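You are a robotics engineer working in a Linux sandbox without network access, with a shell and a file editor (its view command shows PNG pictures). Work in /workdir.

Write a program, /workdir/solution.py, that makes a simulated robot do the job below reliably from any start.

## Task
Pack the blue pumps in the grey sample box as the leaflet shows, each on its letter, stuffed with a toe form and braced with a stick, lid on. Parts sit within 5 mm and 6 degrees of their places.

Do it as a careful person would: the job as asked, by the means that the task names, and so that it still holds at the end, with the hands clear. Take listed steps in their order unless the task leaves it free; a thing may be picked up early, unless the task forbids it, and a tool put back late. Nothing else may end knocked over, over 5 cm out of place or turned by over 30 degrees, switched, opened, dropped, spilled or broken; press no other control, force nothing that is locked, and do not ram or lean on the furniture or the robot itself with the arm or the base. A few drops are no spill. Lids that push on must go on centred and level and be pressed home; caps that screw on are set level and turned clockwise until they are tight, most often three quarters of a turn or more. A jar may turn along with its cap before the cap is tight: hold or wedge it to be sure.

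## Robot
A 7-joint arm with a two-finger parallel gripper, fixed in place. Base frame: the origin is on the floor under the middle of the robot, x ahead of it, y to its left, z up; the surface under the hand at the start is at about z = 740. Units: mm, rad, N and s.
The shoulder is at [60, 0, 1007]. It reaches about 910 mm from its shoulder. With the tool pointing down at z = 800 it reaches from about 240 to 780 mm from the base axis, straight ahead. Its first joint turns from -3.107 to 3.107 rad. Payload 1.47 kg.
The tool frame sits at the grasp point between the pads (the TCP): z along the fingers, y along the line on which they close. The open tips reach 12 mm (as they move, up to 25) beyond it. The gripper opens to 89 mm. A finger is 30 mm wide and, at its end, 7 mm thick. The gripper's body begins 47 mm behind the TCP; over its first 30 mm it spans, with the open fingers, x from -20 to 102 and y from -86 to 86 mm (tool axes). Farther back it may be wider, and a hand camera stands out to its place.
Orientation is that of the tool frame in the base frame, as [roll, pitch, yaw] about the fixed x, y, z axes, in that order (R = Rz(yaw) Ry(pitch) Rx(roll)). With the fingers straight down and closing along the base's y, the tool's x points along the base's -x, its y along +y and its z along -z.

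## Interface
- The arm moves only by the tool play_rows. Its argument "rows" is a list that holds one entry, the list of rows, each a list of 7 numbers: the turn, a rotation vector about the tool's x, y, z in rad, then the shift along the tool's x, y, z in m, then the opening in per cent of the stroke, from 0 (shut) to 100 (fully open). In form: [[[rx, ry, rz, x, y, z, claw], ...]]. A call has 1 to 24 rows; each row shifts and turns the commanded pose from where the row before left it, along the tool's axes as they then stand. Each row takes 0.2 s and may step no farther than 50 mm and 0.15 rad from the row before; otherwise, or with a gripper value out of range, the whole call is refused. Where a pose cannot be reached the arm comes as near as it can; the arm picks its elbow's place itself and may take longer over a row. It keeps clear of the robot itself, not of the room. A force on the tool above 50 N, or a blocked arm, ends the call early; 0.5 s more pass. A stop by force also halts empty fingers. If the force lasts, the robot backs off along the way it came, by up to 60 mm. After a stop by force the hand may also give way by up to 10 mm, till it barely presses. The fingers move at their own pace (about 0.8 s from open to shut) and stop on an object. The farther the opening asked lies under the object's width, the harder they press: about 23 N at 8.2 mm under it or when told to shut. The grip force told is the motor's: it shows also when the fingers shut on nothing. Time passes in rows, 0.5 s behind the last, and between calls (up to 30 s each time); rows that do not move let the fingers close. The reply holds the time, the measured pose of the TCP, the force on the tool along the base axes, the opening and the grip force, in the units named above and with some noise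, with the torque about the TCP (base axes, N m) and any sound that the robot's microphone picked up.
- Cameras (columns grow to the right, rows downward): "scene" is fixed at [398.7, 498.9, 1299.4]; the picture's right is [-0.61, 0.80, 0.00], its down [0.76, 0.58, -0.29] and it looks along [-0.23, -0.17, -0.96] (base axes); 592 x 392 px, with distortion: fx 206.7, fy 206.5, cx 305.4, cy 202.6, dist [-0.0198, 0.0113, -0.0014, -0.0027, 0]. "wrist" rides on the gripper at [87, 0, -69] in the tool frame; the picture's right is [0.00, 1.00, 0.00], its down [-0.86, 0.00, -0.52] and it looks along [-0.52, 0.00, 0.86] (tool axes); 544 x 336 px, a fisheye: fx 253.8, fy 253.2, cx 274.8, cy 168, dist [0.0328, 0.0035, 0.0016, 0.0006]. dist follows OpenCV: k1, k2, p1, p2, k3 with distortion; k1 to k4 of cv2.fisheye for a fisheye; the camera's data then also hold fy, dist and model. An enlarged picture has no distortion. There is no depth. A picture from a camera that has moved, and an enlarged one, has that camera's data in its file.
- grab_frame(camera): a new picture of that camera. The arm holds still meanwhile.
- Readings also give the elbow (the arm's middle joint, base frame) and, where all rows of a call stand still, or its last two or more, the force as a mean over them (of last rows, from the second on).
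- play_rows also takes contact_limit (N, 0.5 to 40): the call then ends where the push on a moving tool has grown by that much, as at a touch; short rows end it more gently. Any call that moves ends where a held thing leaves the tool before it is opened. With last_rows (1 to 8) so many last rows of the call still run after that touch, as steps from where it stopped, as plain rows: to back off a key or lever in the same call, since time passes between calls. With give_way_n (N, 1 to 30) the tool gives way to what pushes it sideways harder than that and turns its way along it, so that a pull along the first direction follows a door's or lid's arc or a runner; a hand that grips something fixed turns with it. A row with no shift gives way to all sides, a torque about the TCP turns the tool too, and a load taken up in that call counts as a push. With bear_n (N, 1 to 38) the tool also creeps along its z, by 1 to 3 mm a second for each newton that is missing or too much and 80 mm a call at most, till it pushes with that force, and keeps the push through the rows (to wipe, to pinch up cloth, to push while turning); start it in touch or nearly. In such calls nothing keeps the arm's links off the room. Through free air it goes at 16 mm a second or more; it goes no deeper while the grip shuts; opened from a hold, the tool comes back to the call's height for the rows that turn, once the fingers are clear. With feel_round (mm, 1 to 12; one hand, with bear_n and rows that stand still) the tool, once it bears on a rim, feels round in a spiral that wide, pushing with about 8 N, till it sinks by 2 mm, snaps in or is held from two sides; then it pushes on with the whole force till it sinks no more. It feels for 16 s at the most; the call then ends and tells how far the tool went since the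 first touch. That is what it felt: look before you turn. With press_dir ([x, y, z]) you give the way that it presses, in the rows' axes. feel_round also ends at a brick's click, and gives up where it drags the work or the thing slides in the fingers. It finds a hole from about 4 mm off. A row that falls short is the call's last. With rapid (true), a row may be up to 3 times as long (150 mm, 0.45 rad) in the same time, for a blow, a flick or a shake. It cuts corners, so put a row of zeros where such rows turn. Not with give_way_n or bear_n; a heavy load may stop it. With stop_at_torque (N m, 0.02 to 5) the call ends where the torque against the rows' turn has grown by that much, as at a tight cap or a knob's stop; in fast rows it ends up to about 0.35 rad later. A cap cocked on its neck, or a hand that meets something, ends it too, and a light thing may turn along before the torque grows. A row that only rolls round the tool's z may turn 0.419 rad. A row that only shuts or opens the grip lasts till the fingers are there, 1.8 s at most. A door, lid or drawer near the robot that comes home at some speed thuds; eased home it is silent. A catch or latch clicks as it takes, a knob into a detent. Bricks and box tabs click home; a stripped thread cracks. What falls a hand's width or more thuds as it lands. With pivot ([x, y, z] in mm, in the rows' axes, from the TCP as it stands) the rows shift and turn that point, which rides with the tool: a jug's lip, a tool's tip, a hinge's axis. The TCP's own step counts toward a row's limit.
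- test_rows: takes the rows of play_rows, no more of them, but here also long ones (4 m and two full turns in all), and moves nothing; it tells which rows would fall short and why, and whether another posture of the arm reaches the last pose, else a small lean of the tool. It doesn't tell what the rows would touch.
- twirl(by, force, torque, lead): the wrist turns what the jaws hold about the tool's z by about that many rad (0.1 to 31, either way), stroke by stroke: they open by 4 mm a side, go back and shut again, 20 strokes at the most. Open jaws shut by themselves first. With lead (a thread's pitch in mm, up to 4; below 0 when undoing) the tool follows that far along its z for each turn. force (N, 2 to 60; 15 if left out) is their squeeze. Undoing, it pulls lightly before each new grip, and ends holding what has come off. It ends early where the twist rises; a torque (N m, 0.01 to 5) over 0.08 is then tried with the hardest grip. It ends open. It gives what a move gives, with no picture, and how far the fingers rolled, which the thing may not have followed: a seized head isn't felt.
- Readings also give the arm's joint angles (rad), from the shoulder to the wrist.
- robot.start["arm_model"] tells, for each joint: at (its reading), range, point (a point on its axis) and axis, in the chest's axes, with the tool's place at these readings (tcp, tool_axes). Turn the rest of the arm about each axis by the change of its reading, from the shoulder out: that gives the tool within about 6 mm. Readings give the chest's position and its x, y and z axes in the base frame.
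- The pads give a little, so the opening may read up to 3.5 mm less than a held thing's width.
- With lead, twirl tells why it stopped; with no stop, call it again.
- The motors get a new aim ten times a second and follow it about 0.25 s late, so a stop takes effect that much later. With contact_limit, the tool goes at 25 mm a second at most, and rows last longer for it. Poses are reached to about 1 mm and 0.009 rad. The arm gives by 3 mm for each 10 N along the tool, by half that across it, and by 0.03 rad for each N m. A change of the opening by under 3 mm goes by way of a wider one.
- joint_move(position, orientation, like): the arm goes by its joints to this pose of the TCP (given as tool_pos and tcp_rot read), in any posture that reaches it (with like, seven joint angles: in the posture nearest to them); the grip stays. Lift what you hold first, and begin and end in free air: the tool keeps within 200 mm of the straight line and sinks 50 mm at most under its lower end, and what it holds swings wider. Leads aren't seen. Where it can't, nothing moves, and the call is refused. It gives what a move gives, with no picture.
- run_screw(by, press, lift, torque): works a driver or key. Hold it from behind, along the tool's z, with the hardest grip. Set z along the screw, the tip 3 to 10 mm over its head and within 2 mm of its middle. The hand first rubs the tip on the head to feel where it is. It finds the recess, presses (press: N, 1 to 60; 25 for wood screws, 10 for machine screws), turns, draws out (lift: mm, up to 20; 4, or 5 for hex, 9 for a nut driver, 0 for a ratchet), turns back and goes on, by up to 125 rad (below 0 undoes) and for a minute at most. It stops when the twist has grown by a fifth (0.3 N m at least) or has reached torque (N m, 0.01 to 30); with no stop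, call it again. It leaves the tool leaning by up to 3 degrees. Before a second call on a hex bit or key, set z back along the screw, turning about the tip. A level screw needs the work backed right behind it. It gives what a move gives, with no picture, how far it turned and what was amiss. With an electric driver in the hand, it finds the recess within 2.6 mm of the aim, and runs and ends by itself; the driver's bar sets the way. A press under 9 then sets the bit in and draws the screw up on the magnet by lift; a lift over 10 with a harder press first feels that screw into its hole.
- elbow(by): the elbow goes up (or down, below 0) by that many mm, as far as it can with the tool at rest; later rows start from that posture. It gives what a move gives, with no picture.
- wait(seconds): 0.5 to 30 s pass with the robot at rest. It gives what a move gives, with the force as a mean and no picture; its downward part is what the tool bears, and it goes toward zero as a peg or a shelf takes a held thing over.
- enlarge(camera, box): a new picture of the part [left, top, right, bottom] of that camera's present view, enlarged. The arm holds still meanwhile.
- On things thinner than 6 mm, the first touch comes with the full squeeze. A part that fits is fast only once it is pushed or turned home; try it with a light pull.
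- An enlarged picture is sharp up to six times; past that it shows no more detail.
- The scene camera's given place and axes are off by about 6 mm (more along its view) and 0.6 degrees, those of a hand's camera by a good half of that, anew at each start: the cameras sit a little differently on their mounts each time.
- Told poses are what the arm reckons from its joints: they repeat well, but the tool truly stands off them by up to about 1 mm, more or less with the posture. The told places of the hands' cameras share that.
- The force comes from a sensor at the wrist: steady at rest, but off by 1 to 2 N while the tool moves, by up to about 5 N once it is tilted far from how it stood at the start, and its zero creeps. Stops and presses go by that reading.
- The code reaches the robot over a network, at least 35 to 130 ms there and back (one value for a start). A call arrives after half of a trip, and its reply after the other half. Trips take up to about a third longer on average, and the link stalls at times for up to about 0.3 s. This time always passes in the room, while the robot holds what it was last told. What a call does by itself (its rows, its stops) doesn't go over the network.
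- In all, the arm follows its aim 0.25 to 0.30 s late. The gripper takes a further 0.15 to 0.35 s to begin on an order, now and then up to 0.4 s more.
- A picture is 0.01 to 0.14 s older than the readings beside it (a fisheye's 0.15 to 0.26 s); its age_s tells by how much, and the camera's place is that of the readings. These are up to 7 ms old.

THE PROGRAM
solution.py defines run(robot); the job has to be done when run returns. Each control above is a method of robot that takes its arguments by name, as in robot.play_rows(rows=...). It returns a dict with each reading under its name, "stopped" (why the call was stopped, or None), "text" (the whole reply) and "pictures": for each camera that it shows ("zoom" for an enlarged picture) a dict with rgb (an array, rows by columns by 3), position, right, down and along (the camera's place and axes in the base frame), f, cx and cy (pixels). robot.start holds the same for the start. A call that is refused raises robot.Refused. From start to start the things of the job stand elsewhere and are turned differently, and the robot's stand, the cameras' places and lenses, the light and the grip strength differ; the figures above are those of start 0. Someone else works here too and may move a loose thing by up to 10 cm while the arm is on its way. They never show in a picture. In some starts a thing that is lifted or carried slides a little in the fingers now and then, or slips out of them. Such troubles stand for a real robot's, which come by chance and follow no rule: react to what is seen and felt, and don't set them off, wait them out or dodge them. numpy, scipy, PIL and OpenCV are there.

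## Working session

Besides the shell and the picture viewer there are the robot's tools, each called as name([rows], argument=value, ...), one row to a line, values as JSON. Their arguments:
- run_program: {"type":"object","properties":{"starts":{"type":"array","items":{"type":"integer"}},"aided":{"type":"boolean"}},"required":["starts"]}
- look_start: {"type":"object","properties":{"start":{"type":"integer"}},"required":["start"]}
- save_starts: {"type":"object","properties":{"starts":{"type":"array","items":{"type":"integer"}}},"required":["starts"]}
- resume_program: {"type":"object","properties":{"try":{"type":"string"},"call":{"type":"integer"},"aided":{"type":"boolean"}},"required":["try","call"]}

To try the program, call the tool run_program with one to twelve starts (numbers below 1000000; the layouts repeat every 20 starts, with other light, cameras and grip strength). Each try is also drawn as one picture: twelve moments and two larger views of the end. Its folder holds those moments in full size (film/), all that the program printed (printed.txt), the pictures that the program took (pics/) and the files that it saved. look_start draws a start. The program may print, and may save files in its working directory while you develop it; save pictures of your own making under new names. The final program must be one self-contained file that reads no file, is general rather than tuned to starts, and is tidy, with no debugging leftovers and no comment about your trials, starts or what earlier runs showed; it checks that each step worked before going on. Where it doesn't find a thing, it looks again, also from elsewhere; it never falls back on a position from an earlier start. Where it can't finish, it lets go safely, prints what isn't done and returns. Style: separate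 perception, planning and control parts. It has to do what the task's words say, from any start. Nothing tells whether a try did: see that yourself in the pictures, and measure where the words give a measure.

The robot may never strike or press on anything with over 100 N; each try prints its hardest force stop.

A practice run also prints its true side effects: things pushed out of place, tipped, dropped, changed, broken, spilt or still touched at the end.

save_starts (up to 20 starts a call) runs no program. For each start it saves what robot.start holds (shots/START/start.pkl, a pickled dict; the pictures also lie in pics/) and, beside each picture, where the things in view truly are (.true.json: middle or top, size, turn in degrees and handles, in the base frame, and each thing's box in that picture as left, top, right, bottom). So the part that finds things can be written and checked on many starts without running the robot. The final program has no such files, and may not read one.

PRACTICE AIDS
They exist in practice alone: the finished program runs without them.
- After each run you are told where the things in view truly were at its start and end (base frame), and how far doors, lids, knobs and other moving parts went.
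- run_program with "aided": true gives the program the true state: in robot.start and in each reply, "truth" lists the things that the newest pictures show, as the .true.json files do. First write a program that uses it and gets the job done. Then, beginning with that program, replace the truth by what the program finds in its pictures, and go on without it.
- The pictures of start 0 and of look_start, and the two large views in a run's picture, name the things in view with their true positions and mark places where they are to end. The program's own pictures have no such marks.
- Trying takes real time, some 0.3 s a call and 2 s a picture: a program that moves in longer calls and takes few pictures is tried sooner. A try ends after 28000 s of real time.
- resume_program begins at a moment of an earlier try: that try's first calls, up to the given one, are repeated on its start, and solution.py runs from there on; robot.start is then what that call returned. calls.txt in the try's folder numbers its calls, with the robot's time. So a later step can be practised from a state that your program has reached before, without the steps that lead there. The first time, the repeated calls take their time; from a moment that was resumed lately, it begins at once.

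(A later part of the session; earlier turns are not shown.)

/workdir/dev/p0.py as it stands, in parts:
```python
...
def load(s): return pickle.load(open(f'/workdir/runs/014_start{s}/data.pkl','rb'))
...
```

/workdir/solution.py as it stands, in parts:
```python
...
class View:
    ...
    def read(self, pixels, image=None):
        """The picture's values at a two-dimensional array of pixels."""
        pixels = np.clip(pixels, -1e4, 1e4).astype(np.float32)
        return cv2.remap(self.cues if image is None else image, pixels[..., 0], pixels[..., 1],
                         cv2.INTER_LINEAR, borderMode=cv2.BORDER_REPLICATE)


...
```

```bash
cd /workdir; export OMP_NUM_THREADS=1 OPENBLAS_NUM_THREADS=1; python3 dev/chk.py 084 | grep -v "Once more"; md5sum solution.py
```

```text
084_start310 divi 0.6/1 pump 1.2/0 pump 0.7/0 form 1.6/1 form 0.8/1 stic 1.3/0 stic 1.3/1 cart 1.2/3 sach 1.6/1
084_start312 divi 1.3/0 pump 2.3/1 pump 1.3/1 form 0.3/1 form 1.1/2 stic 1.5/0 stic 1.2/0 cart 1.4/2 sach 2.3/1
084_start313 divi 1.4/1 pump 1.2/1 pump 1.0/1 form 1.9/1 form 0.3/2 stic 0.3/0 stic 2.2/1 cart 1.1/2 sach 1.7/1
084_start314 divi 2.7/2 pump 1.1/0 pump 1.3/0 form 0.5/1 form 1.4/1 stic 1.5/1 stic 0.5/1 cart 0.9/3 sach 1.9/1
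084_start316 divi 0.4/0 pump 0.9/1 pump 0.4/1 form 1.9/1 form 0.9/2 stic 0.7/0 stic 0.5/1 cart 2.6/2 sach 0.9/1
084_start317 divi 1.2/0 pump 1.4/1 pump 1.7/1 form 0.8/1 form 0.4/1 stic 1.0/0 stic 0.6/1 cart 1.1/2 sach 0.6/1
084_start318 divi 1.0/1 pump 1.4/1 pump 0.8/0 form 0.7/1 form 1.0/1 stic 1.6/0 stic 1.6/1 cart 2.0/2 sach 0.7/1
084_start319 divi 1.5/1 pump 1.0/1 pump 0.5/0 form 0.9/1 form 1.7/2 stic 1.0/1 stic 1.1/1 cart 2.2/3 sach 1.9/1
084_start322 divi 0.5/0 pump 1.7/1 pump 1.1/1 form 0.4/0 form 1.7/0 stic 1.2/1 stic 1.7/2 cart 2.2/2 sach 1.2/1
084_start324 divi 2.0/1 pump 1.8/0 pump 0.5/0 form 1.0/1 form 1.7/1 stic 0.9/0 stic 1.0/1 cart 1.9/3 sach 1.0/1
084_start326 divi 2.3/2 pump 0.9/1 pump 1.1/1 form 0.6/0 form 1.5/1 stic 1.2/0 stic 1.0/1 cart 1.1/2 sach 0.7/1
084_start331 divi 0.7/1 pump 1.4/1 pump 1.6/1 form 1.2/1 form 0.8/2 stic 0.7/0 stic 0.7/0 cart 0.9/3 sach 2.2/1
8aba7ba1bfecb43651ffaf6898566a1d  solution.py
```

View /workdir/dev/v/chk.png

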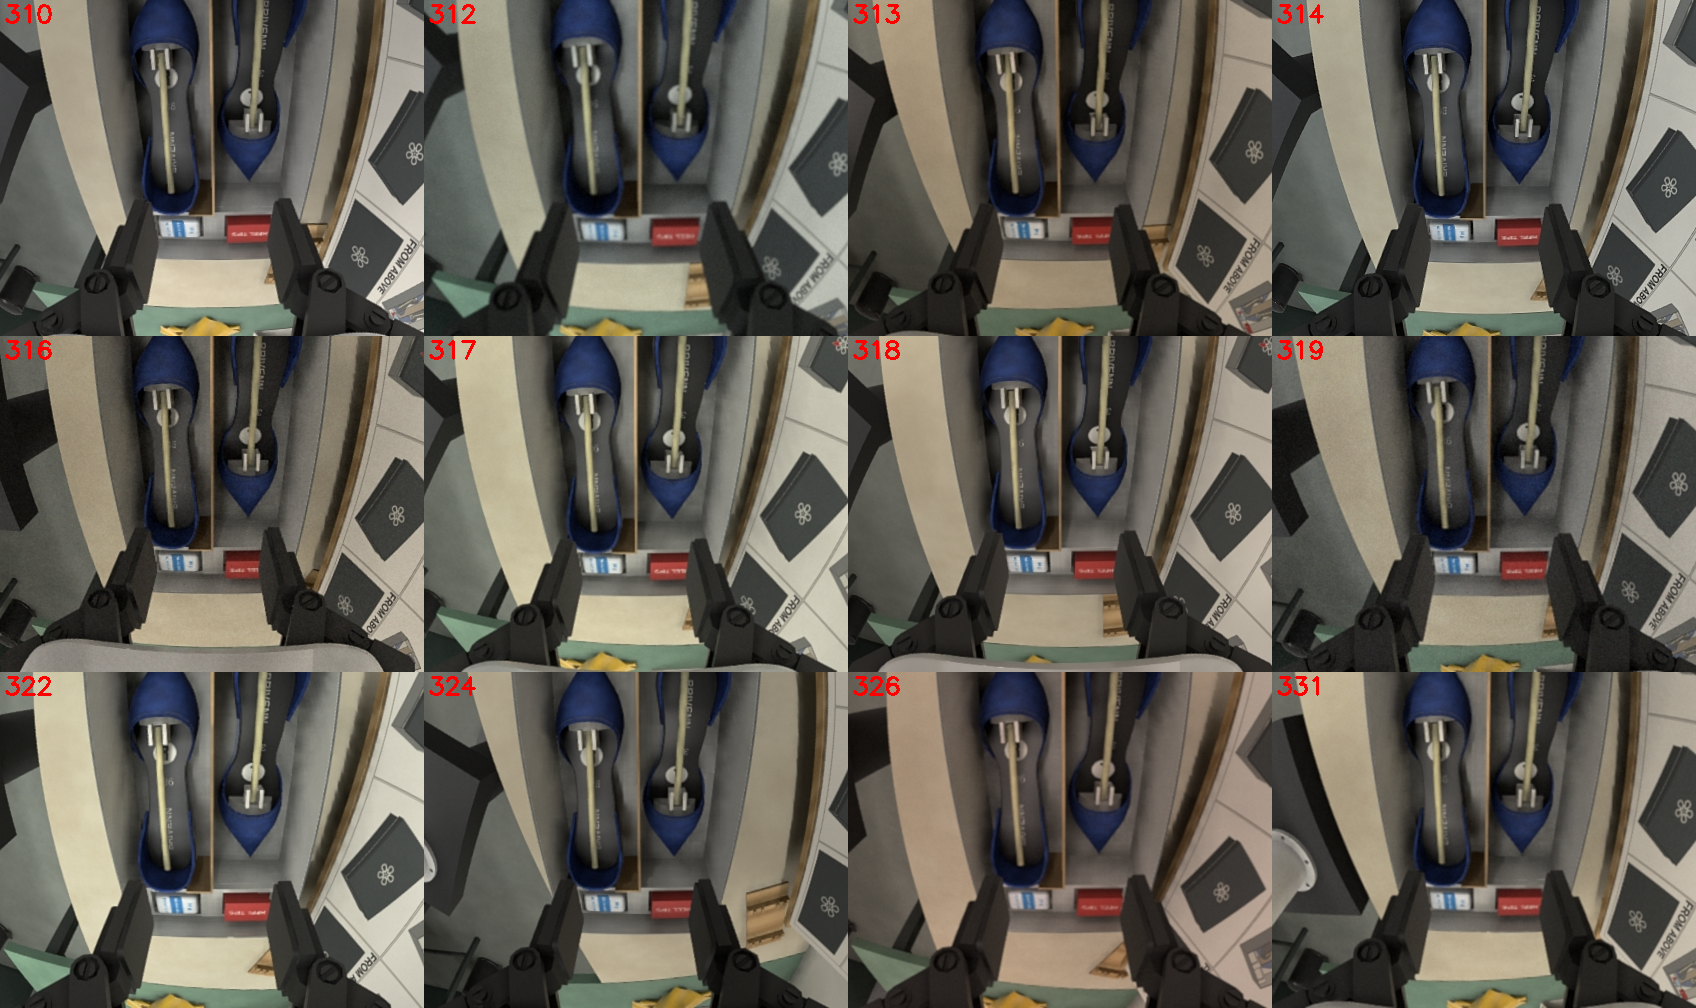

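```bash
cd /workdir; python3 - <<'E'
import cv2,numpy as np,glob
a=[]
for d in sorted(glob.glob('runs/084_*')):
    im=cv2.imread(sorted(glob.glob(d+'/film/*.png'))[-1]); im=cv2.resize(im,(416,260),interpolation=cv2.INTER_AREA)
    a.append(cv2.putText(im,d[-3:],(5,22),0,.7,(0,0,255),2))
cv2.imwrite('dev/v/t.png',np.vstack([np.hstack(a[i:i+4]) for i in (0,4,8)]))
E
for k in "left the tool" "does not sit well" "not go in" "not in the box" "Not done"; do echo "$k: $(cat runs/08[34]_*/printed.txt | grep -c "$k") in $(grep -l "$k" runs/08[34]_*/printed.txt | sed -E 's/.*start([0-9]+).*/\1/' | tr '\n' ' ')"; done; cmp solution.py runs/084_start331/solution.py && cmp solution.py runs/083_start300/solution.py && echo same
```

```text
left the tool: 8 in 308 309 313 319 
does not sit well: 7 in 301 303 318 331 
not go in: 1 in 305 
not in the box: 1 in 309 
Not done: 0 in 
same
```

View /workdir/dev/v/t.png

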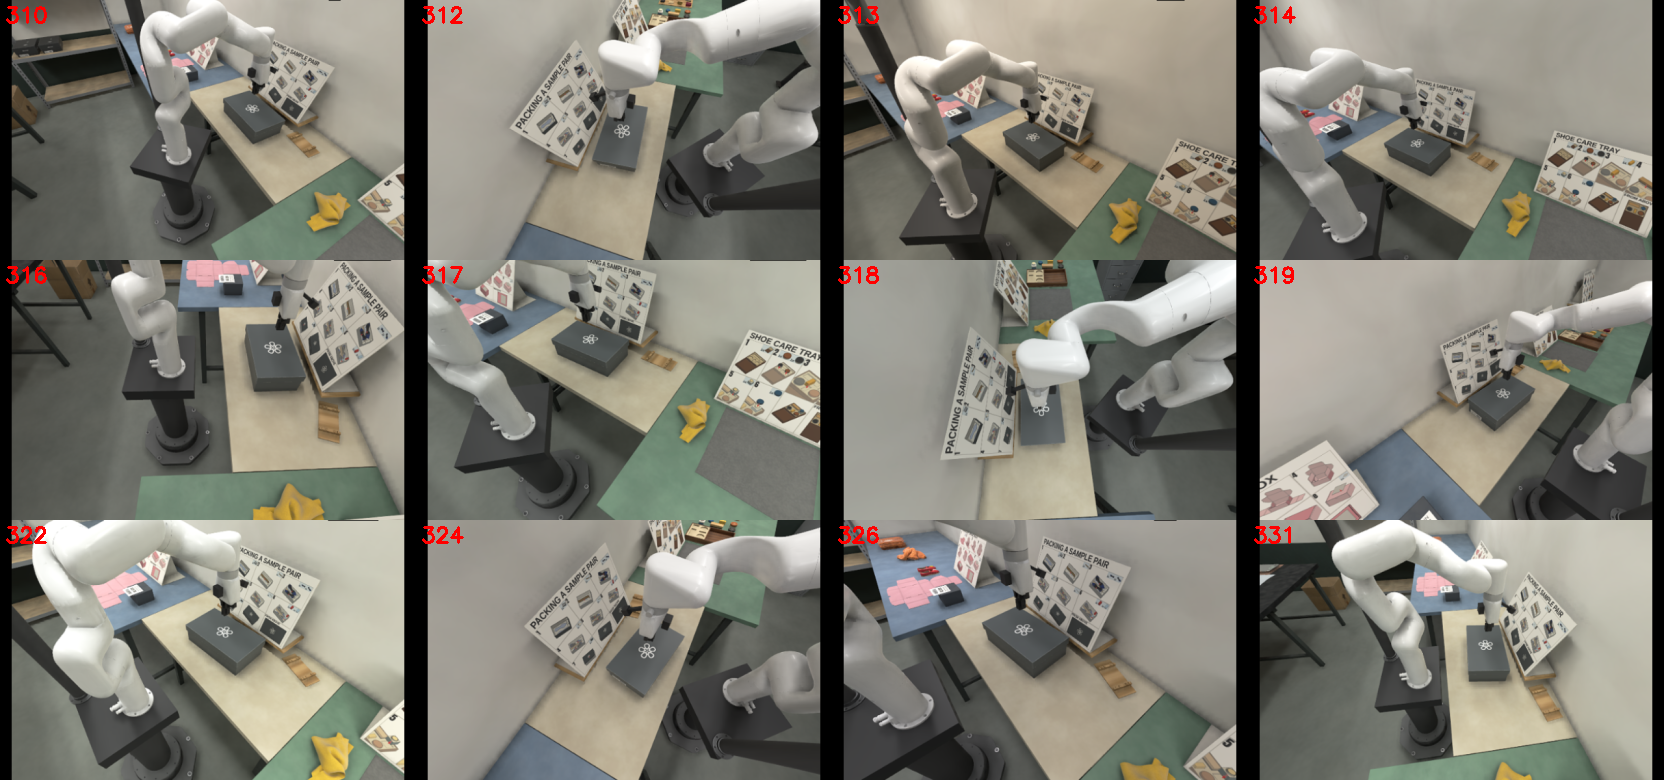

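View /workdir/runs/084_start324/film.png

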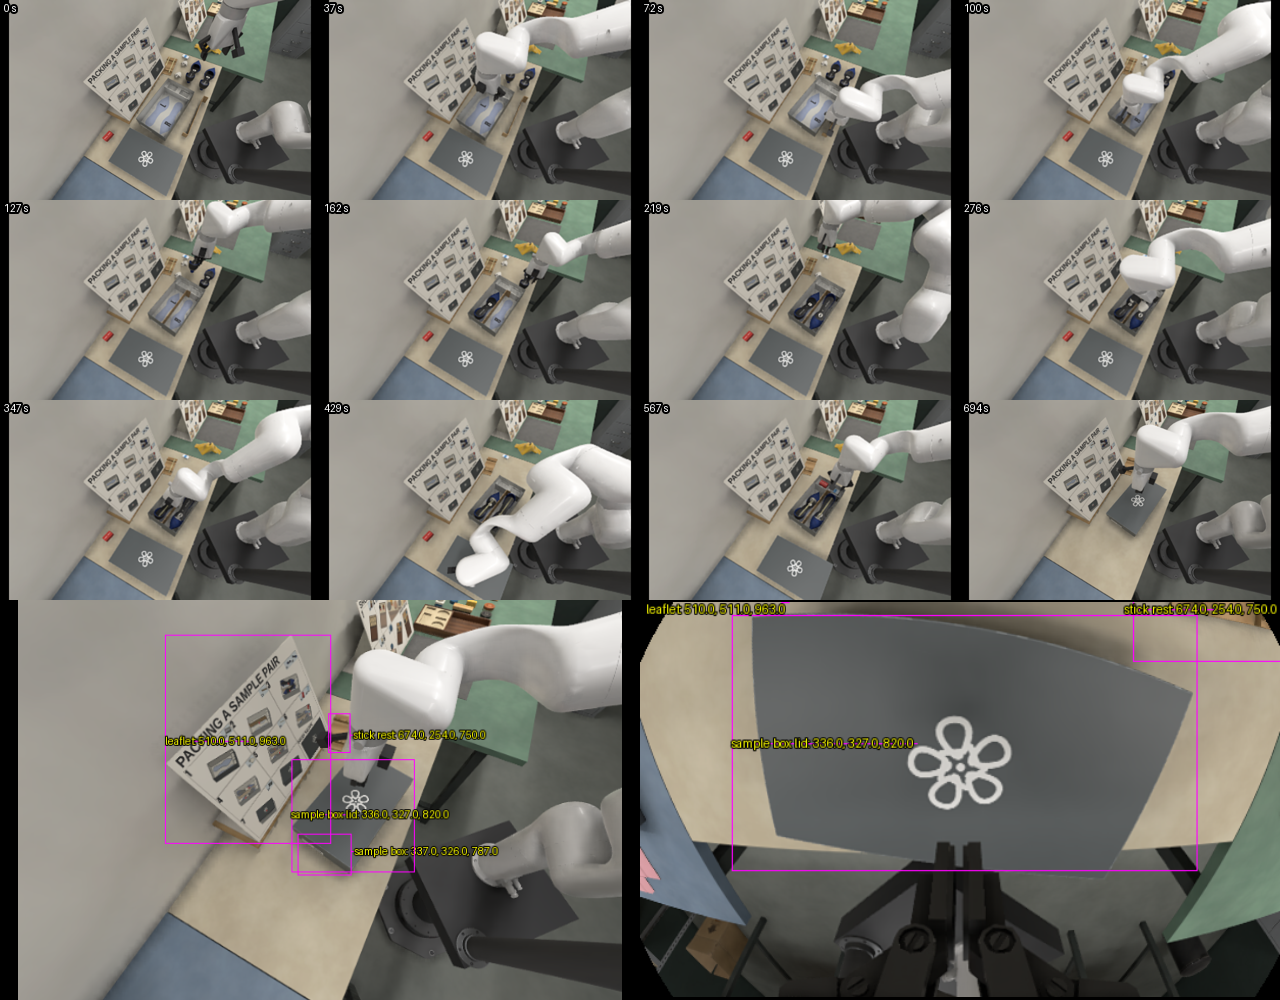

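```bash
cd /workdir; python3 - <<'E'
import json,glob,numpy as np
for f in sorted(glob.glob('runs/084_start324/pics/*_wrist.json'))[:22]:
    d=json.load(open(f)); print(f[-14:-11],np.round(d['position']).astype(int),end='; ')
E
echo; md5sum solution.py; wc -l solution.py
```

```text
000 [ 281  183 1168]; 002 [ 438  223 1180]; 007 [ 170  604 1160]; 011 [ 348  342 1160]; 015 [ 609  169 1160]; 020 [ 390  325 1025]; 025 [ 283  460 1024]; 031 [144 349 947]; 035 [ 338  326 1120]; 039 [142 347 947]; 041 [143 348 923]; 048 [ 142  350 1004]; 053 [ 251  450 1004]; 055 [248 449 967]; 064 [244 457 946]; 069 [563  87 946]; 071 [561  86 911]; 078 [563  86 991]; 084 [358 346 992]; 087 [356 345 897]; 093 [355 344 947]; 097 [467  18 945]; 
8aba7ba1bfecb43651ffaf6898566a1d  solution.py
2484 solution.py
```

```bash
cd /workdir && md5sum solution.py /tmp/sol_083.py && wc -l solution.py && python3 -c "import ast;ast.parse(open('solution.py').read());print('parses')" && grep -nE "open\(|pickle|truth|np\.load|imread|imwrite|np\.save" solution.py | head
```

```text
8aba7ba1bfecb43651ffaf6898566a1d  solution.py
8aba7ba1bfecb43651ffaf6898566a1d  /tmp/sol_083.py
2484 solution.py
parses
```

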